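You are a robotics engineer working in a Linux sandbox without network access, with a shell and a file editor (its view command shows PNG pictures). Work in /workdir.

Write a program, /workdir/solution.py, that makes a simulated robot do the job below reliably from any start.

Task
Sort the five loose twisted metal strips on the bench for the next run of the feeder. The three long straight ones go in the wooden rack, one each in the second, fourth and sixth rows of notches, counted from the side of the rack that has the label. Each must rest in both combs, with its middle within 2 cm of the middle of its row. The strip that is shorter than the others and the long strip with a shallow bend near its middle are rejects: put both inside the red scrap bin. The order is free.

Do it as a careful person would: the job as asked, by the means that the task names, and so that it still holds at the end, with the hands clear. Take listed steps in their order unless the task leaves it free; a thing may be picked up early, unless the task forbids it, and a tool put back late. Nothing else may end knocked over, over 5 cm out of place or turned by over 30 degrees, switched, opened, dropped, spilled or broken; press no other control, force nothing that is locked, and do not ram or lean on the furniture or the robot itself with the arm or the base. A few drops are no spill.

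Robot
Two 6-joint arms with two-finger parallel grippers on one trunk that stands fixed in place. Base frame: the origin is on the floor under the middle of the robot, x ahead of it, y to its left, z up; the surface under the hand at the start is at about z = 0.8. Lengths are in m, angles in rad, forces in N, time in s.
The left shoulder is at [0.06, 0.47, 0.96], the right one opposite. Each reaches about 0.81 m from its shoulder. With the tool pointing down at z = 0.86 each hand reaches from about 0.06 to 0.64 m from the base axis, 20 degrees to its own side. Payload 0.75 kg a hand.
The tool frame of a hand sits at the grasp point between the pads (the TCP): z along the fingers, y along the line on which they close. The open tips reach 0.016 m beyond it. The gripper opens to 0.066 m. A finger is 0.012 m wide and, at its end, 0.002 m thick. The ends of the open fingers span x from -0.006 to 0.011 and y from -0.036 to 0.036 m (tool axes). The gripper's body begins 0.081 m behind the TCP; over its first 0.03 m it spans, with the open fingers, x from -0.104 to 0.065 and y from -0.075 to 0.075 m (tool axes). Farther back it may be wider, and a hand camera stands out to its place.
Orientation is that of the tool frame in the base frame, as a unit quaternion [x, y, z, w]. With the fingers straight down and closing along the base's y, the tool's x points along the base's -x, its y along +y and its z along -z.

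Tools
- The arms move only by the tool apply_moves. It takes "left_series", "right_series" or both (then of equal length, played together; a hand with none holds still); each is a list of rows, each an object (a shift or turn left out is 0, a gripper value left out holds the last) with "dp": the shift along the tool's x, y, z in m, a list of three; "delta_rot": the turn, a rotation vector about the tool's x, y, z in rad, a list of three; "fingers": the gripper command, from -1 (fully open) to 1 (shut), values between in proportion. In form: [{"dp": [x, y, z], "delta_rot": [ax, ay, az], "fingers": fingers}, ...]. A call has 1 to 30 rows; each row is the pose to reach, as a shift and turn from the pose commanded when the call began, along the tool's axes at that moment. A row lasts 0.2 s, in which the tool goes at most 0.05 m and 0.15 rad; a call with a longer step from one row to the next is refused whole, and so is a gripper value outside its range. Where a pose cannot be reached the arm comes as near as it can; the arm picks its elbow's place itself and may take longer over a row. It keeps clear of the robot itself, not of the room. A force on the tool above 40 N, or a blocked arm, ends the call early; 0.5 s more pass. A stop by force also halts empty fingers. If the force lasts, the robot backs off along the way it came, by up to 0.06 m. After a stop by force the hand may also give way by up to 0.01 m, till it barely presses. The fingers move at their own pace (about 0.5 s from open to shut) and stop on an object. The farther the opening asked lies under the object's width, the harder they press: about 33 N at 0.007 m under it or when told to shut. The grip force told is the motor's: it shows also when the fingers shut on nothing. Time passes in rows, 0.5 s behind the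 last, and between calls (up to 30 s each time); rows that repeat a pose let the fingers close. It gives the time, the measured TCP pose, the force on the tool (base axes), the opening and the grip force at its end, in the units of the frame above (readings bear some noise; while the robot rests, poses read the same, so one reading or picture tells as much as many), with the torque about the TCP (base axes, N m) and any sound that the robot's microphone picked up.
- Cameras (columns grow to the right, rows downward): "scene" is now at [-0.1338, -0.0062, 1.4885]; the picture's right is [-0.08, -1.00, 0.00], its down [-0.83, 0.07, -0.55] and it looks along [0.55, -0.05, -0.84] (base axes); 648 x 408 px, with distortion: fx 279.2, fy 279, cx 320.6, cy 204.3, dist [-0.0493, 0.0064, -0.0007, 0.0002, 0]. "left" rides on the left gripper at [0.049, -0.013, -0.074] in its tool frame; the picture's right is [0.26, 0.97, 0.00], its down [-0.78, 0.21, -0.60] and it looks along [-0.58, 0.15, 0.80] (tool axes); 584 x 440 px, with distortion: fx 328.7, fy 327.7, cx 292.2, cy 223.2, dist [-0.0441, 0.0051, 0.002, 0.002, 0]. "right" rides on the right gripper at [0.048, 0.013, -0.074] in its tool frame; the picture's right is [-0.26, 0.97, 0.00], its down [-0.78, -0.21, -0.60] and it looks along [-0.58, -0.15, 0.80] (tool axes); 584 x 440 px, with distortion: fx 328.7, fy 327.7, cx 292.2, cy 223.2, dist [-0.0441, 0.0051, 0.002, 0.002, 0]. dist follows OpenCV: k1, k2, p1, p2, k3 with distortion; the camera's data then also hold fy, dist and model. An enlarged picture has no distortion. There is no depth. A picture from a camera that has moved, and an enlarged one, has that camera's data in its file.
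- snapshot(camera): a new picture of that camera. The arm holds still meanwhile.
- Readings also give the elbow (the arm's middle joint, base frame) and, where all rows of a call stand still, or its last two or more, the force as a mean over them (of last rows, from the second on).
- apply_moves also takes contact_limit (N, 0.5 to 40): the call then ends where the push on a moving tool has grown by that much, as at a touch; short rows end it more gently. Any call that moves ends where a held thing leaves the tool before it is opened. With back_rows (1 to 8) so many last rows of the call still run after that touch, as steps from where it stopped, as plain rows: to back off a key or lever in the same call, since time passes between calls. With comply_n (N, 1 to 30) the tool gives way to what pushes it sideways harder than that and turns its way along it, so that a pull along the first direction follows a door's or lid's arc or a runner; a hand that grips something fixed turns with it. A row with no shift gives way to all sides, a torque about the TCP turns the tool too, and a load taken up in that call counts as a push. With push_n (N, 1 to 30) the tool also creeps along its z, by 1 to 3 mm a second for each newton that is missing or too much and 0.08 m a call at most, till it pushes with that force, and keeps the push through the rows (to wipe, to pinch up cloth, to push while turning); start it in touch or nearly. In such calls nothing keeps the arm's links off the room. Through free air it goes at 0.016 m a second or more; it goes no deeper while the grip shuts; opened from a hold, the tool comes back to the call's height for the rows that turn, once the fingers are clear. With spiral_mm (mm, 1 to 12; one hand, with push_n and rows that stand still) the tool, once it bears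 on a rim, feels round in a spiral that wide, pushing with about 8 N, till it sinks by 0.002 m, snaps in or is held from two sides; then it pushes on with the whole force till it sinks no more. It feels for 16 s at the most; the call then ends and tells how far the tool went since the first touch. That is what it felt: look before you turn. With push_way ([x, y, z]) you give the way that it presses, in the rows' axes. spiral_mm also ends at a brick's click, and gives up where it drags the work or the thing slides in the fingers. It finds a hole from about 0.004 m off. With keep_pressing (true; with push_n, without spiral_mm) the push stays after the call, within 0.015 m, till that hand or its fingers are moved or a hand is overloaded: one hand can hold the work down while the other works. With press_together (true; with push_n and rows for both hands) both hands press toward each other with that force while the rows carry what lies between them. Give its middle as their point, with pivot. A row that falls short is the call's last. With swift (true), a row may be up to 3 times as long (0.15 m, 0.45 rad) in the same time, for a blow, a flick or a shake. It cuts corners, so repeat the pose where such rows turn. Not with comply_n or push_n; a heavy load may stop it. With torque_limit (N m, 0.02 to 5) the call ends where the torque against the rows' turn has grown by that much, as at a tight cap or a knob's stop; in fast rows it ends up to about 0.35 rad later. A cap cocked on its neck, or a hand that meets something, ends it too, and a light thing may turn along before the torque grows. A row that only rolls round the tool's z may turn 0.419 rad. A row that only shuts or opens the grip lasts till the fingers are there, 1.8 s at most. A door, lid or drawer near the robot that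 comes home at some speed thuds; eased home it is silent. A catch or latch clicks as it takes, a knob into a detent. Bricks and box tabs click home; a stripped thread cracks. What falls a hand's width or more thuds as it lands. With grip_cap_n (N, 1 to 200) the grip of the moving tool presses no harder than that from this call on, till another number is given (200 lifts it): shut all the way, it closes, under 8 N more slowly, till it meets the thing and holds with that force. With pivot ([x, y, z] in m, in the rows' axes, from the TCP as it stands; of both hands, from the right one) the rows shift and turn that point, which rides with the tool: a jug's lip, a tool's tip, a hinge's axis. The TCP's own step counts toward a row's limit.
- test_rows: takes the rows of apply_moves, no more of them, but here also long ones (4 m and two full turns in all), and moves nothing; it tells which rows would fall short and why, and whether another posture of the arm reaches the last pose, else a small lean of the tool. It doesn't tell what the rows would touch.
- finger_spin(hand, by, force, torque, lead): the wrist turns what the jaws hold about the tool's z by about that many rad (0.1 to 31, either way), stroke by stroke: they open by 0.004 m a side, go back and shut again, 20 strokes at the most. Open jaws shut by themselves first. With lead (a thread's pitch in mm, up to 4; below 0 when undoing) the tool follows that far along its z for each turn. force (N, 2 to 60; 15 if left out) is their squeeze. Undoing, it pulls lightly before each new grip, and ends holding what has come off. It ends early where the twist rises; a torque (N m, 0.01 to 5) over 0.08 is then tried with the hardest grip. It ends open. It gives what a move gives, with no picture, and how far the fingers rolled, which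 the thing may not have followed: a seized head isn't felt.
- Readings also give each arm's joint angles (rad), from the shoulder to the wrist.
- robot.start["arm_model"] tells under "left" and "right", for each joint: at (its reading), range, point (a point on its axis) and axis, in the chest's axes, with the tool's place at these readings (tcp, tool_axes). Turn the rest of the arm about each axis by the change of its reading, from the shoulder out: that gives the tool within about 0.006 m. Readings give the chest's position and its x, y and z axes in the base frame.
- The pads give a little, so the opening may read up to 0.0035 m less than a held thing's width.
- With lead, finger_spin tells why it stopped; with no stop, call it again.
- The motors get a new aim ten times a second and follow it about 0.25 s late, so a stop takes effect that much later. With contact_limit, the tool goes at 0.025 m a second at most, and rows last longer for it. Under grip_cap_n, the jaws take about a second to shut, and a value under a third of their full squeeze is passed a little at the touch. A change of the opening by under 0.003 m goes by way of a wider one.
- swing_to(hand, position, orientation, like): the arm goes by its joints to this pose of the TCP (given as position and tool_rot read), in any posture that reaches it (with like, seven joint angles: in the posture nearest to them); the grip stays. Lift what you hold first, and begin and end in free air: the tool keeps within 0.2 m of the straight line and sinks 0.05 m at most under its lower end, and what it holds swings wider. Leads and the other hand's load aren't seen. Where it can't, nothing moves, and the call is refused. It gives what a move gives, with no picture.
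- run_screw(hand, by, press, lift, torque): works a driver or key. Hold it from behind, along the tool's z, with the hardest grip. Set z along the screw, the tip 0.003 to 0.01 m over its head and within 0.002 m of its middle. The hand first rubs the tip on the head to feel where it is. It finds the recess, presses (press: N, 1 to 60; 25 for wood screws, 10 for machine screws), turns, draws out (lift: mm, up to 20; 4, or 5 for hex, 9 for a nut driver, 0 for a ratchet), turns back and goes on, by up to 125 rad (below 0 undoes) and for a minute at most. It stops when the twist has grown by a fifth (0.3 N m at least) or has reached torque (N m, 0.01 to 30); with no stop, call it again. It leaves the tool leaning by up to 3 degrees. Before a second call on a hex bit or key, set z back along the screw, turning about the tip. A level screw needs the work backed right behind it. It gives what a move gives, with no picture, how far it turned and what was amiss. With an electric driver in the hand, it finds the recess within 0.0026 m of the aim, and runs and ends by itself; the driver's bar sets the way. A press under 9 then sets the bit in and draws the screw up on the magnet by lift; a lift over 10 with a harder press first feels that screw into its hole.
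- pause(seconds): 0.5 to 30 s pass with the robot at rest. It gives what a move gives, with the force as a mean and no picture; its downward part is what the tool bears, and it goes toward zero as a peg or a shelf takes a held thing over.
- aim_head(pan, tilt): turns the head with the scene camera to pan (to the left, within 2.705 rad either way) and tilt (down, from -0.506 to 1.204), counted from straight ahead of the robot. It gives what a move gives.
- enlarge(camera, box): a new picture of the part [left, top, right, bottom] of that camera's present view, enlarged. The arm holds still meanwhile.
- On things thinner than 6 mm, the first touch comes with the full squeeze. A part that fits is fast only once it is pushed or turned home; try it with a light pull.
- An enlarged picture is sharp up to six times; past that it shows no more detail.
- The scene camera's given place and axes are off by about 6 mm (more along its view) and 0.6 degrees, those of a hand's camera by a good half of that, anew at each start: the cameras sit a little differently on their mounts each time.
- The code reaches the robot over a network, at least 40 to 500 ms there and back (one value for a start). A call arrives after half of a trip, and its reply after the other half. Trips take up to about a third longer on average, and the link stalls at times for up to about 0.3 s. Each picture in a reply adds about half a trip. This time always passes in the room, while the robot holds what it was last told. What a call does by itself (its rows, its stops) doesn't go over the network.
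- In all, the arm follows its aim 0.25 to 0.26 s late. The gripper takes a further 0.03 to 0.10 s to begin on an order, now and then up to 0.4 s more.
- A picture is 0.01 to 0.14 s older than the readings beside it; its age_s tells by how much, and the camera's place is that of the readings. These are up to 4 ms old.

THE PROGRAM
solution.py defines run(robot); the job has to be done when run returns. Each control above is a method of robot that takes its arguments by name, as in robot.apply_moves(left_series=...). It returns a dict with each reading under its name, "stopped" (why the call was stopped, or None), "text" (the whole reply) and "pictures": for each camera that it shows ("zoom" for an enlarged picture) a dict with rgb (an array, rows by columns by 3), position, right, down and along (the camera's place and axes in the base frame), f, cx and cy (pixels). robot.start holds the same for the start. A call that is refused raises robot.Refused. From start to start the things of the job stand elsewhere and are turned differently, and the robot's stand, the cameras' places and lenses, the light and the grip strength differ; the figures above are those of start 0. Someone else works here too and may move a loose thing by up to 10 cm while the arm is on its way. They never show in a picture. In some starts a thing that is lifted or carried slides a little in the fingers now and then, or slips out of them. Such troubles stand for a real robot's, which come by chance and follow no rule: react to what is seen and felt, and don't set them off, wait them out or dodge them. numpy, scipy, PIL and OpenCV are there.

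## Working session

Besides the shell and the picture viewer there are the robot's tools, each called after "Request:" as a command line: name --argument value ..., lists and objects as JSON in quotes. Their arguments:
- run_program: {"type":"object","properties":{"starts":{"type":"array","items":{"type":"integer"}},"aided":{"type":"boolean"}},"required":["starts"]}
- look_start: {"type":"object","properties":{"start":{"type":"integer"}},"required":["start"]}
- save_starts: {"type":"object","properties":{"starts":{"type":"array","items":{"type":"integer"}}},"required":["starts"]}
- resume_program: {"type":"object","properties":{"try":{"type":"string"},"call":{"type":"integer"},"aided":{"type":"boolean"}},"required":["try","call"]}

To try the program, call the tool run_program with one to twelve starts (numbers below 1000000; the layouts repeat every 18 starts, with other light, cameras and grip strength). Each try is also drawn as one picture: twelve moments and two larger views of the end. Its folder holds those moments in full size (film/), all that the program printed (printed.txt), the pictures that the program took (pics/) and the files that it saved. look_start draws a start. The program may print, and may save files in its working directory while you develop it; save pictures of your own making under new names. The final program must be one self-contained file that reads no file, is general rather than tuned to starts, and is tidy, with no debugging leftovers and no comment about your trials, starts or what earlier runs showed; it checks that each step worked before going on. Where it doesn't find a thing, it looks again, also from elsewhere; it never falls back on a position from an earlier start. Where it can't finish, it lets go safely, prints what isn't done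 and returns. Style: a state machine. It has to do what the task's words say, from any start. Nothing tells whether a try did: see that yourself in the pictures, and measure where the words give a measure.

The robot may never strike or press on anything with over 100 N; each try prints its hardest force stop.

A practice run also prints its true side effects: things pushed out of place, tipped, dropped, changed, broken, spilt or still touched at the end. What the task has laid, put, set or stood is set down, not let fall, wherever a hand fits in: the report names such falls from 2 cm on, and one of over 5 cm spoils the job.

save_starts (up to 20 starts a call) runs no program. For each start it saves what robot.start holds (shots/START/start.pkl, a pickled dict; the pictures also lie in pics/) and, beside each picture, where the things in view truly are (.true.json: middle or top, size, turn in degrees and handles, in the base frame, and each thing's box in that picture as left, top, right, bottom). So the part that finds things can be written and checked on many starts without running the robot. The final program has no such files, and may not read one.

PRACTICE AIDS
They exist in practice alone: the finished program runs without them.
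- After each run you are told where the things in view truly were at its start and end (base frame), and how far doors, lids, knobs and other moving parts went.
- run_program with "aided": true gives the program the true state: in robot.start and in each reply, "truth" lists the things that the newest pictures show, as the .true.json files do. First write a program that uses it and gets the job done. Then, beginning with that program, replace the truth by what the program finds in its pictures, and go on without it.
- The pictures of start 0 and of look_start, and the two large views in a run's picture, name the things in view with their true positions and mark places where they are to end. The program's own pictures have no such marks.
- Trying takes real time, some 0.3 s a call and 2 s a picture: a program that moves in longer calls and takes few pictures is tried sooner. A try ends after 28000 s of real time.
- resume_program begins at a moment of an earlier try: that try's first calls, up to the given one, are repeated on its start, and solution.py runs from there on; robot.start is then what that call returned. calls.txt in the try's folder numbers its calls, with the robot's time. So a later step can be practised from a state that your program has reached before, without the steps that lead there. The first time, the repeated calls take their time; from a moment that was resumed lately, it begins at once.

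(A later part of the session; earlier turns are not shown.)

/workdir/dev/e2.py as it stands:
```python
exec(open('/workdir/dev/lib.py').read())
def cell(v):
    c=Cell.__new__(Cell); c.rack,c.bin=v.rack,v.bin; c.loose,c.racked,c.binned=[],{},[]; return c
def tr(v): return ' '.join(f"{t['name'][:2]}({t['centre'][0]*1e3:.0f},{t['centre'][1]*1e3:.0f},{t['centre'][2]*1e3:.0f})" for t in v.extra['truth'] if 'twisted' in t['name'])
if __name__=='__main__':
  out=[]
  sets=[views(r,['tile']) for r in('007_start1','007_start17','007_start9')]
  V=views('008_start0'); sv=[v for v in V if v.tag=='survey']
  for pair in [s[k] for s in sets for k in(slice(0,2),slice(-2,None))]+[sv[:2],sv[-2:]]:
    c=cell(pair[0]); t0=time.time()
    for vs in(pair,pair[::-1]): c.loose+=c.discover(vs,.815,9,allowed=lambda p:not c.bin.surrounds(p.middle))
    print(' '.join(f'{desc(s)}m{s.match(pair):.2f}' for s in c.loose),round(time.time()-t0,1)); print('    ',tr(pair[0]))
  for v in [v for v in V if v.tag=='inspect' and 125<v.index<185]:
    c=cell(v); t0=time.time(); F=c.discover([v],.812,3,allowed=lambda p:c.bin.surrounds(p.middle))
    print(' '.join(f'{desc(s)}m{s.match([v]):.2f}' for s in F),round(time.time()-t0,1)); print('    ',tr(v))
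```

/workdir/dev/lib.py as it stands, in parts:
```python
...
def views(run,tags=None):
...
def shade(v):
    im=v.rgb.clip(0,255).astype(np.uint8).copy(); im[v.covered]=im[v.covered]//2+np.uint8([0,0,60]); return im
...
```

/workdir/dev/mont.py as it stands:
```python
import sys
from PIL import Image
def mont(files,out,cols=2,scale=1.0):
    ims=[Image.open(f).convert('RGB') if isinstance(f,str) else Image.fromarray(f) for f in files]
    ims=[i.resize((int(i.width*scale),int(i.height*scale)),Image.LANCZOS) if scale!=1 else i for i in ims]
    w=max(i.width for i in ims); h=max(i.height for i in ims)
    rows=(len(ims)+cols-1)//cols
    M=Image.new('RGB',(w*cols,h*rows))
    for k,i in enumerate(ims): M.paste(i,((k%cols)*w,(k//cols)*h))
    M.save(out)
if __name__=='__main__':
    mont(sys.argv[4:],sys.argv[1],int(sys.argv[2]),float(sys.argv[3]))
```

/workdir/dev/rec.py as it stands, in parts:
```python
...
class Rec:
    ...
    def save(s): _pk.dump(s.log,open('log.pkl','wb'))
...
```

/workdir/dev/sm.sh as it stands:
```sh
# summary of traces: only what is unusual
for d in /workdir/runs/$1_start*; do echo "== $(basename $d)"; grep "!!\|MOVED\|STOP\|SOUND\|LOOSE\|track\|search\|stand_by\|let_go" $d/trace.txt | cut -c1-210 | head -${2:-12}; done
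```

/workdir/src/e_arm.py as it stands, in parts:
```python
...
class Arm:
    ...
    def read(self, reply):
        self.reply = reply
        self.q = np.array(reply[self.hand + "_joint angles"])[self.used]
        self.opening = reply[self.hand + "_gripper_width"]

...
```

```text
truly, at the end (base frame, m): twisted metal strip middle [0.639, -0.333, 0.833], turned -90.0 degrees; sixth rack groove top [0.64, -0.33, 0.824], turned -90.0 degrees; twisted metal strip middle [0.58, -0.329, 0.833], turned -90.0 degrees; fourth rack groove top [0.58, -0.33, 0.824], turned -90.0 degrees; twisted metal strip middle [0.521, -0.33, 0.833], turned -90.0 degrees; second rack groove top [0.52, -0.33, 0.824], turned -90.0 degrees; short twisted strip middle [0.565, 0.134, 0.813], turned 91.0 degrees; red scrap bin middle [0.53, 0.091, 0.862], turned -179.0 degrees; bent twisted strip middle [0.537, 0.097, 0.813], turned -88.0 degrees; second tube brush tuft middle [0.471, 0.352, 0.814], slid to -0.0 (shut 0.0, open 0.002); first tube brush tuft middle [0.479, 0.352, 0.814], slid to -0.0 (shut 0.0, open 0.002); third tube brush tuft middle [0.471, 0.352, 0.806], slid to -0.0 (shut 0.0, open 0.002); fourth tube brush tuft middle [0.479, 0.352, 0.806], slid to -0.0 (shut 0.0, open 0.002); brass push rod middle [0.524, 0.5, 0.81], turned -89.0 degrees; red emergency stop middle [0.628, 0.408, 0.892], slid to 0.0 (shut 0.0, open 0.008); black lift switch middle [0.628, 0.475, 0.876], turned to 0.0 degrees (shut 0.0, open 60.0)
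truly, parts that move: second tube brush tuft slides from 0 (shut) to 2 (open) mm: -0 at the start, -0 to -0 on the way, -0 at the end; first tube brush tuft slides from 0 (shut) to 2 (open) mm: -0 at the start, -0 to -0 on the way, -0 at the end; third tube brush tuft slides from 0 (shut) to 2 (open) mm: -0 at the start, -0 to -0 on the way, -0 at the end; red emergency stop slides from 0 (shut) to 8 (open) mm: 0 at the start, 0 to 0 on the way, 0 at the end; black lift switch turns from 0 (shut) to 60 (open) degrees: 0 at the start, 0 to 0 on the way, 0 at the end; green feed button slides from 0 (shut) to 5 (open) mm: -0 at the start, -0 to -0 on the way, -0 at the end; black pusher bar slides from 0 (shut) to 68 (open) mm: 0 at the start, 0 to 0 on the way, 0 at the end; fourth tube brush tuft slides from 0 (shut) to 2 (open) mm: -0 at the start, -0 to -0 on the way, -0 at the end
Done: three strips are racked, two are in the bin.
picks 5 time 459.9

start 808: the program ran to its end; ended at 533 s after 244 calls; force stops 0; side effects: none; picture: runs/014_start808/film.png
truly, at the start (base frame, m): twisted metal strip middle [0.475, -0.378, 0.809], turned -90.0 degrees; sixth rack groove top [0.69, -0.33, 0.824], turned -90.0 degrees; twisted metal strip middle [0.361, -0.383, 0.809], turned -90.0 degrees; fourth rack groove top [0.63, -0.33, 0.824], turned -90.0 degrees; twisted metal strip middle [0.293, -0.379, 0.809], turned -90.0 degrees; second rack groove top [0.57, -0.33, 0.824], turned -90.0 degrees; short twisted strip middle [0.293, 0.028, 0.809], turned -98.0 degrees; red scrap bin middle [0.57, 0.07, 0.862], turned 0.0 degrees; bent twisted strip middle [0.408, 0.079, 0.809], turned -93.0 degrees; second tube brush tuft middle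 [0.521, 0.352, 0.814], slid to -0.0 (shut 0.0, open 0.002); first tube brush tuft middle [0.529, 0.352, 0.814], slid to -0.0 (shut 0.0, open 0.002); third tube brush tuft middle [0.521, 0.352, 0.806], slid to -0.0 (shut 0.0, open 0.002); brass push rod middle [0.574, 0.5, 0.81], turned -89.0 degrees; red emergency stop middle [0.678, 0.408, 0.892], slid to 0.0 (shut 0.0, open 0.008); black lift switch middle [0.678, 0.475, 0.876], turned to 0.0 degrees (shut 0.0, open 60.0); green feed button middle [0.678, 0.54, 0.87], slid to -0.0 (shut 0.0, open 0.005)
truly, at the end (base frame, m): twisted metal strip middle [0.691, -0.328, 0.833], turned -90.0 degrees; sixth rack groove top [0.691, -0.33, 0.824], turned -90.0 degrees; twisted metal strip middle [0.632, -0.329, 0.833], turned -90.0 degrees; fourth rack groove top [0.631, -0.33, 0.824], turned -90.0 degrees; twisted metal strip middle [0.571, -0.329, 0.833], turned -90.0 degrees; second rack groove top [0.571, -0.33, 0.824], turned -90.0 degrees; short twisted strip middle [0.638, 0.11, 0.813], turned -90.0 degrees; red scrap bin middle [0.57, 0.07, 0.862], turned 0.0 degrees; bent twisted strip middle [0.623, 0.082, 0.813], turned -93.0 degrees; second tube brush tuft middle [0.521, 0.352, 0.814], slid to -0.0 (shut 0.0, open 0.002); first tube brush tuft middle [0.529, 0.352, 0.814], slid to -0.0 (shut 0.0, open 0.002); third tube brush tuft middle [0.521, 0.352, 0.806], slid to -0.0 (shut 0.0, open 0.002); fourth tube brush tuft middle [0.529, 0.352, 0.806], slid to -0.0 (shut 0.0, open 0.002); marker pen middle [0.34, 0.75, 0.809], turned -90.0 degrees; brass push rod middle [0.574, 0.5, 0.81], turned -89.0 degrees
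truly, parts that move: second tube brush tuft slides from 0 (shut) to 2 (open) mm: -0 at the start, -0 to -0 on the way, -0 at the end; first tube brush tuft slides from 0 (shut) to 2 (open) mm: -0 at the start, -0 to -0 on the way, -0 at the end; third tube brush tuft slides from 0 (shut) to 2 (open) mm: -0 at the start, -0 to -0 on the way, -0 at the end; red emergency stop slides from 0 (shut) to 8 (open) mm: 0 at the start, 0 to 0 on the way, 0 at the end; black lift switch turns from 0 (shut) to 60 (open) degrees: 0 at the start, 0 to 0 on the way, 0 at the end; green feed button slides from 0 (shut) to 5 (open) mm: -0 at the start, -0 to -0 on the way, -0 at the end; black pusher bar slides from 0 (shut) to 68 (open) mm: 0 at the start, 0 to 0 on the way, 0 at the end; wooden strip lift slides from 0 (shut) to 50 (open) mm: -0 at the start, -0 to -0 on the way, -0 at the end
Done: three strips are racked, two are in the bin.
picks 5 time 527.2

start 909: the program ran to its end; ended at 584 s after 265 calls; force stops 0; side effects: none; picture: runs/014_start909/film.png
truly, at the start (base frame, m): twisted metal strip middle [0.474, -0.33, 0.809], turned -90.0 degrees; sixth rack groove top [0.69, -0.28, 0.824], turned -90.0 degrees; twisted metal strip middle [0.364, -0.326, 0.809], turned -90.0 degrees; fourth rack groove top [0.63, -0.28, 0.824], turned -90.0 degrees; twisted metal strip middle [0.304, -0.313, 0.809], turned -90.0 degrees; second rack groove top [0.57, -0.28, 0.824], turned -90.0 degrees; short twisted strip middle [0.275, 0.195, 0.809], turned 102.0 degrees; red scrap bin middle [0.587, 0.127, 0.862], turned 164.0 degrees; bent twisted strip middle [0.406, 0.089, 0.809], turned 82.0 degrees
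truly, at the end (base frame, m): twisted metal strip middle [0.691, -0.281, 0.833], turned -90.0 degrees; sixth rack groove top [0.691, -0.28, 0.824], turned -90.0 degrees; twisted metal strip middle [0.632, -0.279, 0.833], turned -90.0 degrees; fourth rack groove top [0.631, -0.28, 0.824], turned -90.0 degrees; twisted metal strip middle [0.572, -0.279, 0.833], turned -90.0 degrees; second rack groove top [0.571, -0.28, 0.824], turned -90.0 degrees; short twisted strip middle [0.623, 0.163, 0.813], turned 67.0 degrees; red scrap bin middle [0.587, 0.127, 0.862], turned 164.0 degrees; bent twisted strip middle [0.601, 0.142, 0.813], turned 71.0 degrees; second tube brush tuft middle [0.521, 0.402, 0.814], slid to -0.0 (shut 0.0, open 0.002); first tube brush tuft middle [0.529, 0.402, 0.814], slid to -0.0 (shut 0.0, open 0.002); third tube brush tuft middle [0.521, 0.402, 0.806], slid to -0.0 (shut 0.0, open 0.002)
truly, parts that move: first tube brush tuft slides from 0 (shut) to 2 (open) mm: -0 at the start, -0 to -0 on the way, -0 at the end; third tube brush tuft slides from 0 (shut) to 2 (open) mm: -0 at the start, -0 to -0 on the way, -0 at the end; second tube brush tuft slides from 0 (shut) to 2 (open) mm: -0 at the start, -0 to -0 on the way, -0 at the end; red emergency stop slides from 0 (shut) to 8 (open) mm: 0 at the start, 0 to 0 on the way, 0 at the end; black lift switch turns from 0 (shut) to 60 (open) degrees: 0 at the start, 0 to 0 on the way, 0 at the end; green feed button slides from 0 (shut) to 5 (open) mm: -0 at the start, -0 to -0 on the way, -0 at the end; fourth tube brush tuft slides from 0 (shut) to 2 (open) mm: -0 at the start, -0 to -0 on the way, -0 at the end; wooden strip lift slides from 0 (shut) to 50 (open) mm: -0 at the start, -0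 to -0 on the way, -0 at the end
Done: three strips are racked, two are in the bin.
picks 5 time 577.9

start 1010: the program ran to its end; ended at 548 s after 245 calls; force stops 0; side effects: none; picture: runs/014_start1010/film.png
truly, at the start (base frame, m): twisted metal strip middle [0.447, -0.276, 0.809], turned -90.0 degrees; sixth rack groove top [0.64, -0.23, 0.824], turned -90.0 degrees; twisted metal strip middle [0.35, -0.271, 0.809], turned -90.0 degrees; fourth rack groove top [0.58, -0.23, 0.824], turned -90.0 degrees; twisted metal strip middle [0.277, -0.271, 0.809], turned -90.0 degrees; second rack groove top [0.52, -0.23, 0.824], turned -90.0 degrees; short twisted strip middle [0.241, 0.046, 0.809], turned 73.0 degrees; red scrap bin middle [0.524, 0.21, 0.862], turned -174.0 degrees; bent twisted strip middle [0.379, 0.17, 0.809], turned -90.0 degrees; second tube brush tuft middle [0.471, 0.452, 0.814], slid to -0.0 (shut 0.0, open 0.002); first tube brush tuft middle [0.479, 0.452, 0.814], slid to -0.0 (shut 0.0, open 0.002); third tube brush tuft middle [0.471, 0.452, 0.806], slid to -0.0 (shut 0.0, open 0.002); red emergency stop middle [0.628, 0.508, 0.892], slid to 0.0 (shut 0.0, open 0.008); black lift switch middle [0.628, 0.575, 0.876], turned to 0.0 degrees (shut 0.0, open 60.0); brass push rod middle [0.524, 0.6, 0.81], turned -89.0 degrees; green feed button middle [0.628, 0.64, 0.87], slid to -0.0 (shut 0.0, open 0.005)
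truly, at the end (base frame, m): twisted metal strip middle [0.64, -0.227, 0.833], turned -90.0 degrees; sixth rack groove top [0.64, -0.23, 0.824], turned -90.0 degrees; twisted metal strip middle [0.58, -0.231, 0.833], turned -90.0 degrees; fourth rack groove top [0.58, -0.23, 0.824], turned -90.0 degrees; twisted metal strip middle [0.521, -0.228, 0.833], turned -90.0 degrees; second rack groove top [0.52, -0.23, 0.824], turned -90.0 degrees; short twisted strip middle [0.572, 0.255, 0.813], turned 95.0 degrees; red scrap bin middle [0.524, 0.21, 0.862], turned -174.0 degrees; bent twisted strip middle [0.478, 0.215, 0.813], turned -87.0 degrees; second tube brush tuft middle [0.471, 0.452, 0.814], slid to -0.0 (shut 0.0, open 0.002); first tube brush tuft middle [0.479, 0.452, 0.814], slid to -0.0 (shut 0.0, open 0.002); third tube brush tuft middle [0.471, 0.452, 0.806], slid to -0.0 (shut 0.0, open 0.002); fourth tube brush tuft middle [0.479, 0.452, 0.806], slid to -0.0 (shut 0.0, open 0.002); red emergency stop middle [0.628, 0.508, 0.892], slid to 0.0 (shut 0.0, open 0.008); pliers middle [0.571, -0.483, 0.808], turned 0.0 degrees; black lift switch middle [0.628, 0.575, 0.876], turned to 0.0 degrees (shut 0.0, open 60.0)
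truly, parts that move: second tube brush tuft slides from 0 (shut) to 2 (open) mm: -0 at the start, -0 to -0 on the way, -0 at the end; first tube brush tuft slides from 0 (shut) to 2 (open) mm: -0 at the start, -0 to -0 on the way, -0 at the end; third tube brush tuft slides from 0 (shut) to 2 (open) mm: -0 at the start, -0 to -0 on the way, -0 at the end; red emergency stop slides from 0 (shut) to 8 (open) mm: 0 at the start, 0 to 0 on the way, 0 at the end; black lift switch turns from 0 (shut) to 60 (open) degrees: 0 at the start, 0 to 0 on the way, 0 at the end; green feed button slides from 0 (shut) to 5 (open) mm: -0 at the start, -0 to -0 on the way, -0 at the end; black pusher bar slides from 0 (shut) to 68 (open) mm: 0 at the start, 0 to 0 on the way, 0 at the end; fourth tube brush tuft slides from 0 (shut) to 2 (open) mm: -0 at the start, -0 to -0 on the way, -0 at the end
Done: three strips are racked, two are in the bin.
picks 5 time 541.8

start 1111: the program ran to its end; ended at 504 s after 237 calls; force stops 0; side effects: bent twisted strip was let fall 2 cm into its place; picture: runs/014_start1111/film.png
truly, at the start (base frame, m): twisted metal strip middle [0.435, -0.378, 0.809], turned -90.0 degrees; sixth rack groove top [0.64, -0.33, 0.824], turned -90.0 degrees; twisted metal strip middle [0.362, -0.378, 0.809], turned -90.0 degrees; fourth rack groove top [0.58, -0.33, 0.824], turned -90.0 degrees; twisted metal strip middle [0.213, -0.349, 0.809], turned -90.0 degrees; second rack groove top [0.52, -0.33, 0.824], turned -90.0 degrees; short twisted strip middle [0.262, 0.002, 0.809], turned -112.0 degrees; red scrap bin middle [0.52, 0.07, 0.862], turned 0.0 degrees; bent twisted strip middle [0.368, 0.064, 0.809],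 turned -84.0 degrees; second tube brush tuft middle [0.471, 0.352, 0.814], slid to -0.0 (shut 0.0, open 0.002); first tube brush tuft middle [0.479, 0.352, 0.814], slid to -0.0 (shut 0.0, open 0.002); third tube brush tuft middle [0.471, 0.352, 0.806], slid to -0.0 (shut 0.0, open 0.002); brass push rod middle [0.524, 0.5, 0.81], turned -89.0 degrees; red emergency stop middle [0.628, 0.408, 0.892], slid to 0.0 (shut 0.0, open 0.008); black lift switch middle [0.628, 0.475, 0.876], turned to 0.0 degrees (shut 0.0, open 60.0); green feed button middle [0.628, 0.54, 0.87], slid to -0.0 (shut 0.0, open 0.005)
truly, at the end (base frame, m): twisted metal strip middle [0.642, -0.328, 0.833], turned -89.0 degrees; sixth rack groove top [0.641, -0.329, 0.824], turned -90.0 degrees; twisted metal strip middle [0.581, -0.328, 0.833], turned -89.0 degrees; fourth rack groove top [0.581, -0.33, 0.824], turned -90.0 degrees; twisted metal strip middle [0.522, -0.331, 0.833], turned -89.0 degrees; second rack groove top [0.521, -0.33, 0.824], turned -90.0 degrees; short twisted strip middle [0.569, 0.113, 0.813], turned -90.0 degrees; red scrap bin middle [0.52, 0.07, 0.862], turned 0.0 degrees; bent twisted strip middle [0.586, 0.078, 0.812], turned -92.0 degrees; second tube brush tuft middle [0.471, 0.352, 0.814], slid to -0.0 (shut 0.0, open 0.002); first tube brush tuft middle [0.479, 0.352, 0.814], slid to -0.0 (shut 0.0, open 0.002); third tube brush tuft middle [0.471, 0.352, 0.806], slid to -0.0 (shut 0.0, open 0.002); fourth tube brush tuft middle [0.479, 0.352, 0.806], slid to -0.0 (shut 0.0, open 0.002); brass push rod middle [0.524, 0.5, 0.81], turned -89.0 degrees; red emergency stop middle [0.628, 0.408, 0.892], slid to 0.0 (shut 0.0, open 0.008); black lift switch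 middle [0.628, 0.475, 0.876], turned to 0.0 degrees (shut 0.0, open 60.0)
truly, parts that move: second tube brush tuft slides from 0 (shut) to 2 (open) mm: -0 at the start, -0 to -0 on the way, -0 at the end; first tube brush tuft slides from 0 (shut) to 2 (open) mm: -0 at the start, -0 to -0 on the way, -0 at the end; third tube brush tuft slides from 0 (shut) to 2 (open) mm: -0 at the start, -0 to -0 on the way, -0 at the end; red emergency stop slides from 0 (shut) to 8 (open) mm: 0 at the start, 0 to 0 on the way, 0 at the end; black lift switch turns from 0 (shut) to 60 (open) degrees: 0 at the start, 0 to 0 on the way, 0 at the end; green feed button slides from 0 (shut) to 5 (open) mm: -0 at the start, -0 to -0 on the way, -0 at the end; black pusher bar slides from 0 (shut) to 68 (open) mm: 0 at the start, 0 to 0 on the way, 0 at the end; wooden strip lift slides from 0 (shut) to 50 (open) mm: -0 at the start, -0 to -0 on the way, -0 at the end
Done: three strips are racked, two are in the bin.
picks 5 time 497.7

start 1212: the program ran to its end; ended at 564 s after 246 calls; force stops 0; side effects: none; picture: runs/014_start1212/film.png
truly, at the start (base frame, m): twisted metal strip middle [0.431, -0.325, 0.809], turned -90.0 degrees; sixth rack groove top [0.64, -0.28, 0.824], turned -90.0 degrees; twisted metal strip middle [0.328, -0.314, 0.809], turned -90.0 degrees; fourth rack groove top [0.58, -0.28, 0.824], turned -90.0 degrees; twisted metal strip middle [0.231, -0.302, 0.809], turned -90.0 degrees; second rack groove top [0.52, -0.28, 0.824], turned -90.0 degrees; short twisted strip middle [0.265, 0.236, 0.809], turned -99.0 degrees; red scrap bin middle [0.52, 0.12, 0.862], turned 0.0 degrees; bent twisted strip middle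 [0.379, 0.12, 0.809], turned -90.0 degrees; wooden strip rack middle [0.565, -0.28, 0.816], turned -90.0 degrees; pliers middle [0.571, -0.533, 0.808], turned 0.0 degrees
truly, at the end (base frame, m): twisted metal strip middle [0.64, -0.278, 0.833], turned -90.0 degrees; sixth rack groove top [0.64, -0.28, 0.824], turned -90.0 degrees; twisted metal strip middle [0.58, -0.28, 0.833], turned -90.0 degrees; fourth rack groove top [0.58, -0.28, 0.824], turned -90.0 degrees; twisted metal strip middle [0.519, -0.28, 0.833], turned -90.0 degrees; second rack groove top [0.52, -0.28, 0.824], turned -90.0 degrees; short twisted strip middle [0.579, 0.162, 0.813], turned -95.0 degrees; red scrap bin middle [0.52, 0.12, 0.862], turned 0.0 degrees; bent twisted strip middle [0.566, 0.129, 0.818], turned -96.0 degrees; second tube brush tuft middle [0.471, 0.402, 0.814], slid to -0.0 (shut 0.0, open 0.002); first tube brush tuft middle [0.479, 0.402, 0.814], slid to -0.0 (shut 0.0, open 0.002); third tube brush tuft middle [0.471, 0.402, 0.806], slid to -0.0 (shut 0.0, open 0.002); fourth tube brush tuft middle [0.479, 0.402, 0.806], slid to -0.0 (shut 0.0, open 0.002); red emergency stop middle [0.628, 0.458, 0.892], slid to 0.0 (shut 0.0, open 0.008); brass push rod middle [0.524, 0.55, 0.81], turned -89.0 degrees; black lift switch middle [0.628, 0.525, 0.876], turned to 0.0 degrees (shut 0.0, open 60.0)
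truly, parts that move: second tube brush tuft slides from 0 (shut) to 2 (open) mm: -0 at the start, -0 to -0 on the way, -0 at the end; third tube brush tuft slides from 0 (shut) to 2 (open) mm: -0 at the start, -0 to -0 on the way, -0 at the end; red emergency stop slides from 0 (shut) to 8 (open) mm: 0 at the start, 0 to 0 on the way, 0 at the end; black lift switch turns from 0 (shut) to 60 (open) degrees: 0 at the start, 0 to 0 on the way, 0 at the end; green feed button slides from 0 (shut) to 5 (open) mm: -0 at the start, -0 to -0 on the way, -0 at the end; first tube brush tuft slides from 0 (shut) to 2 (open) mm: -0 at the start, -0 to -0 on the way, -0 at the end; fourth tube brush tuft slides from 0 (shut) to 2 (open) mm: -0 at the start, -0 to -0 on the way, -0 at the end; wooden strip lift slides from 0 (shut) to 50 (open) mm: -0 at the start, -0 to -0 on the way, -0 at the end
Done: three strips are racked, two are in the bin.
picks 5 time 557.7
```

```bash
cd /workdir && cp solution.py bak/sol_014.py; sh dev/sm.sh 014; cut -c1-220 runs/014_start101/trace.txt | head -60
```

```text
== 014_start101
87 142s c7 inspect sho(232,197,807 y98.2 p0) m0.34 LOOSE Tsh(236,197,809 y98) 
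95 155s c7 inspect str(422,-325,809 y90.0 p-0) m0.38 LOOSE Ttw(425,-325,809 y90) 
103 168s c7 inspect str(329,-323,809 y89.9 p-1) m0.38 LOOSE Ttw(332,-322,809 y90) 
111 181s c7 inspect str(204,-277,808 y90.0 p-0) m0.36 LOOSE Ttw(207,-275,809 y90) 
   STOP stopped in row 6 (left hand): the force on the tool passed its limit at 40 N (the readings are from after the stop); the commanded pose is now the measured one
153 239s c0 lay sho(380,90,809 y98.0 p0) Tsh(236,197,809 y98) !! the left arm stopped: stopped in row 6 (left hand): the force on the t
160 240s c1 lift w2.9 h[-4.4 -2.8 12.5] y10.0 p0.6 m0.14 sho(575,172,878 y91.2 p0) Tbe(572,201,886 y89) !! the strip in the fingers cannot be made out
164 240s c1 lift w2.9 h[-4.4 -2.8 12.5] y10.0 p0.6 m0.15 sho(575,171,879 y91.2 p0) Tbe(573,201,887 y89) !! the strip in the fingers cannot be made out
168 240s c2 lift w2.9 h[-4.4 -2.8 12.5] y10.0 p0.6 m0.16 sho(575,171,880 y91.2 p-0) Tbe(573,200,888 y89) !! the strip in the fingers cannot be made out
172 248s c0 let_go  
   track Bin 0.003664201973532342
   STOP stopped in row 8 (left hand): the force on the tool passed its limit at 40 N (the readings are from after the stop); the commanded pose is now the measured one
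== 014_start1010
== 014_start1111
   track Rack 0.002590740711262943
== 014_start1212
85 163s c6 inspect sho(270,240,807 y81.4 p-0) m0.38 LOOSE Tsh(265,236,809 y81) 
93 177s c6 inspect ben(379,122,809 y93.3 p-0) m0.37 LOOSE Tbe(379,120,809 y90) 
== 014_start202
== 014_start303
199 309s c0 lay str(644,-279,834 y90.2 p-0) Ttw(642,-278,833 y91) RACK MOVED [3. 0. 1.] 
   track Rack 0.004935952005675162
251 375s c0 lay str(588,-278,833 y90.6 p-0) Ttw(589,-277,833 y91) RACK MOVED [7. 0. 0.] 
   track Rack 0.008135135742229505
301 437s c0 lay str(532,-280,833 y90.9 p-0) Ttw(532,-282,833 y91) RACK MOVED [3. 0. 0.] 
   track Rack 0.0030940597817828244
== 014_start404
199 304s c0 lay str(637,-231,835 y90.3 p0) Ttw(641,-234,833 y90) RACK MOVED [2. 0. 0.] 
   track Rack 0.002319507098338207
== 014_start505
   track Bin 0.017553476117997888
== 014_start606
== 014_start707
== 014_start808
== 014_start909
87 158s c7 inspect sho(271,192,810 y102.3 p-0) m0.42 LOOSE Tsh(275,195,809 y102) 
95 172s c7 inspect str(471,-333,809 y89.8 p-0) m0.45 LOOSE Ttw(474,-330,809 y90) 
103 185s c7 inspect str(300,-315,809 y89.9 p-0) m0.43 LOOSE Ttw(304,-313,809 y90) 
111 199s c7 inspect str(360,-329,809 y89.9 p-0) m0.44 LOOSE Ttw(364,-326,809 y90) 
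   track Rack 0.001683075964046474
1 8s c2 locate  
11 116s c17 calibrate off rack [-2.9 -0. ] bin [-3.8 -0.1] 
73 116s c17 survey str(203,-276,809 y90.1 p0) str(329,-322,809 y90.3 p0) str(422,-325,809 y90.3 p0) sho(380,91,809 y99.1 p-0) str(226,226,809 y98.6 p0) R[] B0 
87 116s c0 choose  
87 142s c7 inspect sho(232,197,807 y98.2 p0) m0.34 LOOSE Tsh(236,197,809 y98) 
95 142s c0 choose  
95 155s c7 inspect str(422,-325,809 y90.0 p-0) m0.38 LOOSE Ttw(425,-325,809 y90) 
103 155s c0 choose  
103 168s c7 inspect str(329,-323,809 y89.9 p-1) m0.38 LOOSE Ttw(332,-322,809 y90) 
111 168s c0 choose  
111 181s c7 inspect str(204,-277,808 y90.0 p-0) m0.36 LOOSE Ttw(207,-275,809 y90) 
119 181s c2 choose sho(380,91,809 y99.1 p-0) l BinGoal lean[20  3] h[-1.4 -3.9 11.4] y11 m0.36 Tbe(373,119,809 y98) 
119 203s c3 approach sho(380,90,809 y98.0 p0) l BinGoal lean[20  3] h[-4.  -3.  11.9] y10 m0.45 Tbe(373,119,809 y98) 
   end miss [ 0.4  0.5 -0.1] [-0.   0.2  0.1] F [-8.1, 12.9, 3.4]
130 212s c0 grasp w4.6 h[-4.3 -3.5 11.6] y10.4 p0.4 
135 212s c2 lift w4.6 h[-24.2  -6.4  10. ] y10.0 p4.2 m0.40 sho(384,70,841 y96.9 p-4) Tbe(376,118,839 y98) 
139 218s c0 carry  
140 218s c3 align w4.5 h[-4.6 -2.7 12.1] y11.1 p1.9 m0.44 sho(573,190,954 y91.2 p2) Tbe(569,220,954 y92) rel lean[20  2] z823 
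146 224s c0 carry  
147 224s c3 align w4.6 h[-4.4 -2.8 12.5] y10.0 p0.6 m0.42 sho(568,172,962 y92.7 p1) Tbe(565,202,962 y91) rel lean[20  0] z823 
   STOP stopped in row 6 (left hand): the force on the tool passed its limit at 40 N (the readings are from after the stop); the commanded pose is now the measured one
153 239s c0 lay sho(380,90,809 y98.0 p0) Tsh(236,197,809 y98) !! the left arm stopped: stopped in row 6 (left hand): the force on the t
159 240s c0 recover  
160 240s c1 lift w2.9 h[-4.4 -2.8 12.5] y10.0 p0.6 m0.14 sho(575,172,878 y91.2 p0) Tbe(572,201,886 y89) !! the strip in the fingers cannot be made out
164 240s c0 recover  
164 240s c1 lift w2.9 h[-4.4 -2.8 12.5] y10.0 p0.6 m0.15 sho(575,171,879 y91.2 p0) Tbe(573,201,887 y89) !! the strip in the fingers cannot be made out
168 240s c0 recover  
168 240s c2 lift w2.9 h[-4.4 -2.8 12.5] y10.0 p0.6 m0.16 sho(575,171,880 y91.2 p-0) Tbe(573,200,888 y89) !! the strip in the fingers cannot be made out
172 240s c0 recover  
172 248s c0 let_go  
174 253s c0 recover  
   track Bin 0.003664201973532342
176 259s c8 survey sho(232,197,807 y98.2 p0) str(422,-325,809 y90.0 p-0) str(329,-323,809 y89.9 p-1) str(204,-277,808 y90.0 p-0) R[] B0 
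182 259s c2 choose sho(232,197,807 y98.2 p0) l BinGoal lean[0 0] h[ 1.  -0.4 10.8] y6 m0.10 Tsh(236,197,809 y98) 
182 278s c2 approach sho(232,197,807 y98.0 p0) l BinGoal lean[0 0] h[-0.3 -0.4 11. ] y7 m0.40 Tsh(236,197,809 y98) 
   end miss [-0.5 -0.5 -0.9] [0.1 0.3 0.2] F [-0.1, -3.0, 6.8]
189 287s c0 grasp w7.5 h[ 0.   0.2 10.1] y6.9 p0.1 
194 287s c2 lift w7.5 h[-1.9 -0.6  9. ] y1.7 p0.5 m0.43 sho(231,198,834 y104.0 p1) Tsh(235,199,836 y104) 
198 294s c0 carry  
199 294s c2 align w7.5 h[ 0.2 -1.   7.9] y1.4 p0.0 m0.44 sho(577,169,955 y91.0 p1) Tsh(582,170,955 y90) rel lean[26  0] z823 
   STOP stopped in row 8 (left hand): the force on the tool passed its limit at 40 N (the readings are from after the stop); the commanded pose is now the measured one
205 313s c0 lay sho(232,197,807 y98.0 p0) Tbe(554,182,872 y87) !! the left arm stopped: stopped in row 8 (left hand): the force on the t
214 314s c0 recover  
215 314s c2 lift w7.0 h[-0.  -0.3  5.8] y2.1 p-0.3 m0.60 sho(579,170,864 y89.3 p1) Tsh(585,171,862 y89) 
219 320s c0 carry  
221 320s c3 align w7.6 h[ 0.6 -0.3  8.6] y1.1 p-1.6 m0.53 sho(566,156,959 y91.9 p-0) Tsh(570,156,959 y90) rel lean[26 -1] z823 
   end miss [-2.6 -1.1 -5.9] [0.2 0.4 0.2] F [-1.7, 0.2, 9.1]
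227 350s c0 lay sho(572,166,817 y91.0 p0) Tsh(572,165,813 y85) 
243 369s c7 check_bin sho(567,164,812 y84.7 p0) sho(507,163,813 y79.7 p0) Tsh(572,165,813 y85) Tbe(502,185,872 y85) 
250 369s c3 survey str(422,-325,809 y90.0 p-0) str(329,-323,809 y89.9 p-1) str(204,-277,808 y90.0 p-0) R[] B2 
254 369s c1 choose str(422,-325,809 y90.0 p-0) r RowGoal6 lean[0 0] h[-11.1  -0.8   9.3] y3 m0.46 Ttw(425,-325,809 y90) 
254 388s c3 approach str(422,-325,810 y90.2 p-0) r RowGoal6 lean[0 0] h[-12.3  -0.2   7.5] y0 m0.45 Ttw(425,-325,809 y90) 
   end miss [-0.7 -0.5 -0.3] [-0.2 -0.  -0.3] F [-10.5, -3.5, 4.5]
265 397s c0 grasp w7.6 h[-12.8  -0.9   7.2] y-0.1 p0.2 
270 397s c3 lift w7.6 h[-10.6  -0.5   9. ] y1.0 p0.4 m0.39 str(423,-328,836 y89.0 p0) Ttw(425,-326,837 y89) 
274 404s c0 carry  
275 404s c4 align w7.6 h[-11.   -0.8   9.7] y0.8 p1.4 m0.47 str(636,-278,858 y91.0 p1) Ttw(637,-277,860 y90) rel lean[32 -1] z833 
   end miss [ 0.5 -1.4  0.8] [-0.3 -0.3 -0.1] F [-1.5, -0.9, 5.1]
281 426s c0 lay str(638,-281,834 y90.2 p-0) Ttw(640,-280,833 y90) 
294 438s c7 inspect str(638,-281,833 y90.2 p0) m0.38 ok Ttw(640,-280,833 y90) 
```

View /workdir/runs/014_start101/film.png

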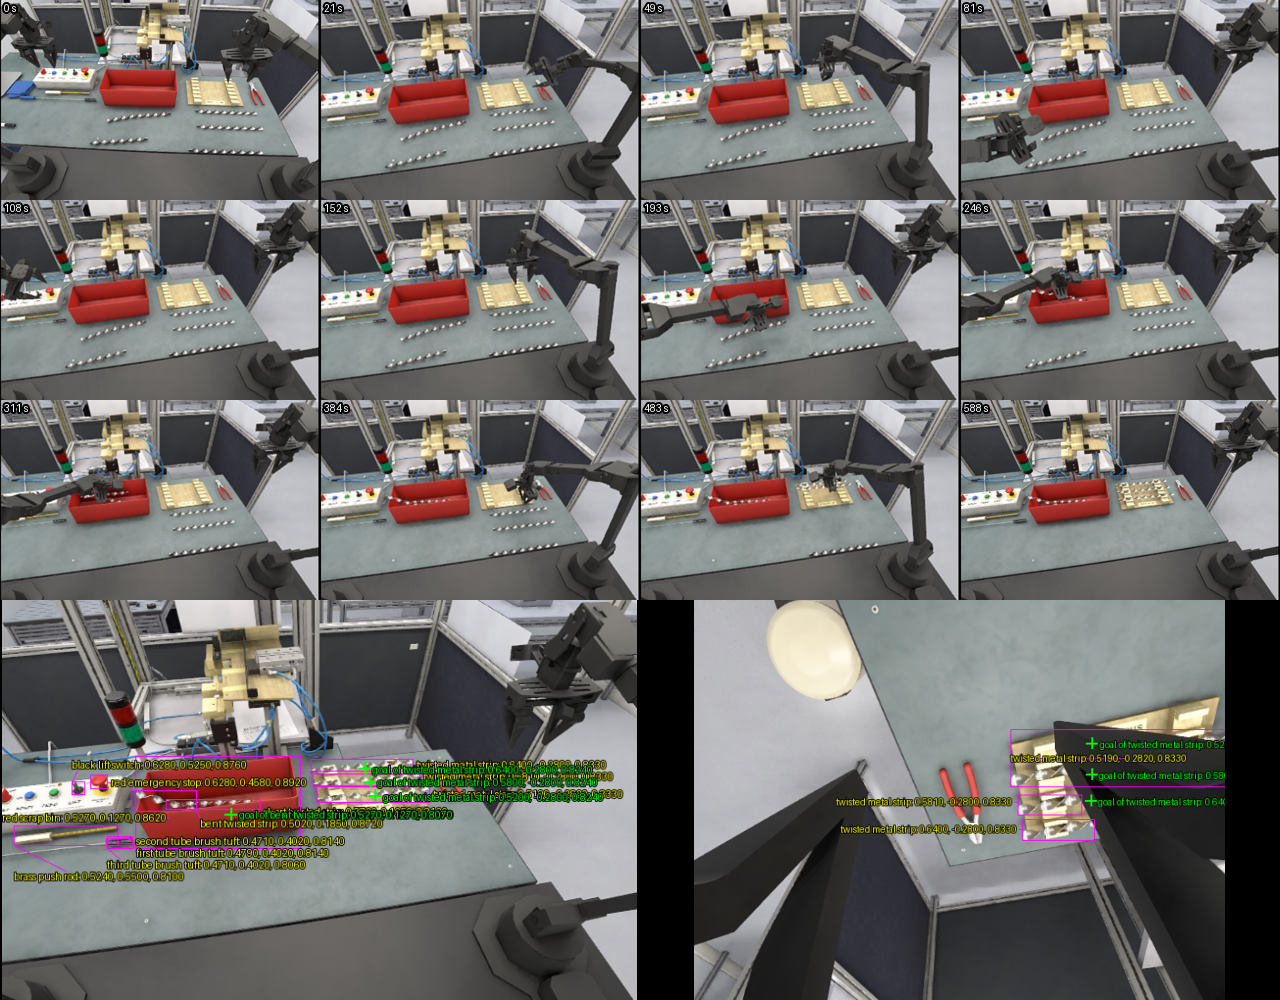

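```bash
cd /workdir && cat dev/lib.py; cat dev/e5.py; ls dev
```

```text
import glob,pickle,sys
sys.path.insert(0,'/workdir/dev')
from mont import mont
for _f in sorted(glob.glob('/workdir/src/[a-y]_*.py')): exec(compile(open(_f).read(),_f,'exec'))
np.set_printoptions(linewidth=200,suppress=True,precision=3)
def campose(p): return frame(p['position'],square(np.column_stack([p['right'],p['down'],p['along']])))
def toolpose(r,h): return frame(r[h+'_position'],Rotation.from_quat(r[h+'_tool_rot']).as_matrix())
def draw(fit,k=0,base=None):
    o=fit.outlines[k]; im=(o.view.rgb if base is None else np.dstack([base]*3)).clip(0,255).astype(np.uint8).copy()
    off,w,s,_=o.match(fit.x,2)
    for q,a,b in zip(o.project(fit.x)[0],w,s):
        if o.view.shows(q): cv2.circle(im,tuple(np.int32(q*16)),14,(255,0,0) if a>.3 else (0,0,255) if b else (0,160,0),-1,cv2.LINE_AA,4)
    return im
def load(run):
    return pickle.load(open(glob.glob(f'/workdir/runs/{run}/log.pkl' if '_' in run else f'/workdir/runs/{run}*/log.pkl')[0],'rb'))
def overlay(view,strip,im=None,col=(255,0,0)):
    im=view.rgb.clip(0,255).astype(np.uint8).copy() if im is None else im
    s=strip.stations(0.001)
    for side in(-1,1):
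        q=view.pixels(strip.axis(s)+side*strip.across(s)*STRIP_RADIUS)
        cv2.polylines(im,[np.int32(q*16)],False,col,1,cv2.LINE_AA,4)
    return im
import json,time
class FakeRobot:
    def __init__(s,n): s.start=pickle.load(open(f'/workdir/shots/{n}/start.pkl','rb'))
def true_things(T):
    strips=[]; rack=bin_=None
    for t in T:
        n=t['name']
        if 'twisted' in n:
            a=np.radians(t['yaw']); d=np.array([np.cos(a),np.sin(a),0]); c=np.array(t['centre'])
            strips.append(Strip(lying(c-d,c+d),SHORT if 'short' in n else LONG,0.011 if 'bent' in n else 0,np.pi/2+TWIST*(0.145 if 'short' not in n else 0.115),-1))
        if n=='red scrap bin': bin_=Bin((*t['centre'][:2],np.radians(t['yaw'])))
        if n=='fourth rack groove': rack=Rack((t['top'][0]-0.015,t['top'][1],0))
    return rack,bin_,strips
def true_layout(n): return true_things(json.load(open(f'/workdir/shots/{n}/pics/000_scene.true.json'))['things'])
def views(run,tags=None):
    log=load(run); out=[]; w={}
    for i,(n,k,r) in enumerate(log):
        for h in('left','right'):
            if h+'_gripper_width' in r: w[h]=r[h+'_gripper_width']
        if n=='note' and k[0]=='view' and (tags is None or k[1] in tags):
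            j=max(j for j in range(i) if log[j][2].get('pictures')); (cam,p),=log[j][2]['pictures'].items()
            v=View(p,k[2],k[3]); v.covered=np.unpackbits(k[4])[:v.covered.size].reshape(v.covered.shape)>0
            v.tag,v.tool,v.rack,v.bin,v.extra,v.cam,v.index,v.opening=k[1],k[5],Rack(k[6]),Bin(k[7]),k[8],cam,i,w.get(cam); out.append(v)
    return out
def shade(v):
    im=v.rgb.clip(0,255).astype(np.uint8).copy(); im[v.covered]=im[v.covered]//2+np.uint8([0,0,60]); return im
def S(d): return Strip(d['pose'],d['length'],d['kink'],d['phase'],d['tab'])
def desc(s):
    a=s.pose[:3,0]*np.sign(s.pose[1,0])
    return f"{s.kind[:3]}({s.middle[0]*1e3:.0f},{s.middle[1]*1e3:.0f},{s.middle[2]*1e3:.0f} y{np.degrees(np.arctan2(a[1],a[0])):.1f} p{np.degrees(a[2]):.0f} k{s.kink*1e3:.1f} t{s.tab*np.sign(s.pose[1,0]):.0f})"
exec(open('/workdir/dev/e2.py').read().split("if __name__")[0])
for run in sys.argv[1:]:
  for v in views(run,['check_bin']):
    c=cell(v); t0=time.time(); F=c.discover([v],.815,(.44,.72),(-.14,.42))
    print(run,' '.join(f'{desc(s)}m{s.match([v]):.2f}' for s in F),round(time.time()-t0,1),'|',' '.join(t for t in tr(v).split() if t[0]!='t' and t[3] in '56'))
base.py
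c1.py
cal0.pkl
cal7.pkl
d1.py
d2.py
e1.py
e2.py
e3.py
e4.py
e5.py
ex1.py
ex2.py
ex3.py
ex4.py
ex5.py
g1.py
g10.py
g2.py
g3.py
g4.py
g5.py
g6.py
g7.py
g8.py
g9.py
harness.py
i1.py
lib.py
mk.sh
mont.py
p1.py
p2.py
rec.py
s1.py
s2.py
s3.py
show.py
sm.sh
sub.py
t1.py
t2.py
t3.py
v1.py
vis0.py
x1.py
```

```bash
cd /workdir && cat dev/e2.py; cat dev/mont.py; cat > dev/k1.py <<'E'
exec(open('/workdir/dev/lib.py').read())
ims=[]
for run in sys.argv[1:]:
    V=views(run,['survey'])[:7]
    for v in V: print(v.index,v.cam,v.rgb.shape,v.focal)
    ims+=[shade(V[k]) for k in (1,5,6)]
from PIL import Image
W=max(i.shape[1] for i in ims)
rows=[np.hstack([np.pad(i,((0,max(j.shape[0] for j in ims[k:k+3])-i.shape[0]),(0,W-i.shape[1]),(0,0))) for i in ims[k:k+3]]) for k in range(0,len(ims),3)]
Image.fromarray(np.vstack(rows)).save('/tmp/k1.png')
E
OMP_NUM_THREADS=1 python dev/k1.py 014_start101 014_start909 014_start1212
```

```text
exec(open('/workdir/dev/lib.py').read())
def cell(v):
    c=Cell.__new__(Cell); c.rack,c.bin=v.rack,v.bin; c.loose,c.racked,c.binned=[],{},[]; return c
def tr(v): return ' '.join(f"{t['name'][:2]}({t['centre'][0]*1e3:.0f},{t['centre'][1]*1e3:.0f},{t['centre'][2]*1e3:.0f})" for t in v.extra['truth'] if 'twisted' in t['name'])
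if __name__=='__main__':
  out=[]
  sets=[views(r,['tile']) for r in('007_start1','007_start17','007_start9')]
  V=views('008_start0'); sv=[v for v in V if v.tag=='survey']
  for pair in [s[k] for s in sets for k in(slice(0,2),slice(-2,None))]+[sv[:2],sv[-2:]]:
    c=cell(pair[0]); t0=time.time()
    for vs in(pair,pair[::-1]): c.loose+=c.discover(vs,.815,9,allowed=lambda p:not c.bin.surrounds(p.middle))
    print(' '.join(f'{desc(s)}m{s.match(pair):.2f}' for s in c.loose),round(time.time()-t0,1)); print('    ',tr(pair[0]))
  for v in [v for v in V if v.tag=='inspect' and 125<v.index<185]:
    c=cell(v); t0=time.time(); F=c.discover([v],.812,3,allowed=lambda p:c.bin.surrounds(p.middle))
    print(' '.join(f'{desc(s)}m{s.match([v]):.2f}' for s in F),round(time.time()-t0,1)); print('    ',tr(v))
import sys
from PIL import Image
def mont(files,out,cols=2,scale=1.0):
    ims=[Image.open(f).convert('RGB') if isinstance(f,str) else Image.fromarray(f) for f in files]
    ims=[i.resize((int(i.width*scale),int(i.height*scale)),Image.LANCZOS) if scale!=1 else i for i in ims]
    w=max(i.width for i in ims); h=max(i.height for i in ims)
    rows=(len(ims)+cols-1)//cols
    M=Image.new('RGB',(w*cols,h*rows))
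    for k,i in enumerate(ims): M.paste(i,((k%cols)*w,(k//cols)*h))
    M.save(out)
if __name__=='__main__':
    mont(sys.argv[4:],sys.argv[1],int(sys.argv[2]),float(sys.argv[3]))
74 zoom (411, 648, 3) [596.1 596.1]
76 zoom (411, 648, 3) [541.1 541.1]
78 zoom (411, 648, 3) [1110.4 1110.4]
80 zoom (411, 648, 3) [1228.8 1228.8]
82 zoom (411, 648, 3) [1323.7 1323.7]
84 zoom (411, 648, 3) [1189.6 1189.6]
86 zoom (411, 648, 3) [959.2 959.2]
74 zoom (411, 648, 3) [576.8 576.8]
76 zoom (411, 648, 3) [536.7 536.7]
78 zoom (411, 648, 3) [1214.4 1214.4]
80 zoom (411, 648, 3) [1155.3 1155.3]
82 zoom (411, 648, 3) [1311.3 1311.3]
84 zoom (411, 648, 3) [1172.1 1172.1]
86 zoom (411, 648, 3) [977.1 977.1]
72 zoom (411, 648, 3) [598.1 598.1]
74 zoom (411, 648, 3) [547.3 547.3]
76 zoom (411, 648, 3) [1243. 1243.]
78 zoom (411, 648, 3) [1151.6 1151.6]
80 zoom (411, 648, 3) [1339.5 1339.5]
82 zoom (411, 648, 3) [1205.7 1205.7]
84 zoom (411, 648, 3) [1048.3 1048.3]
```

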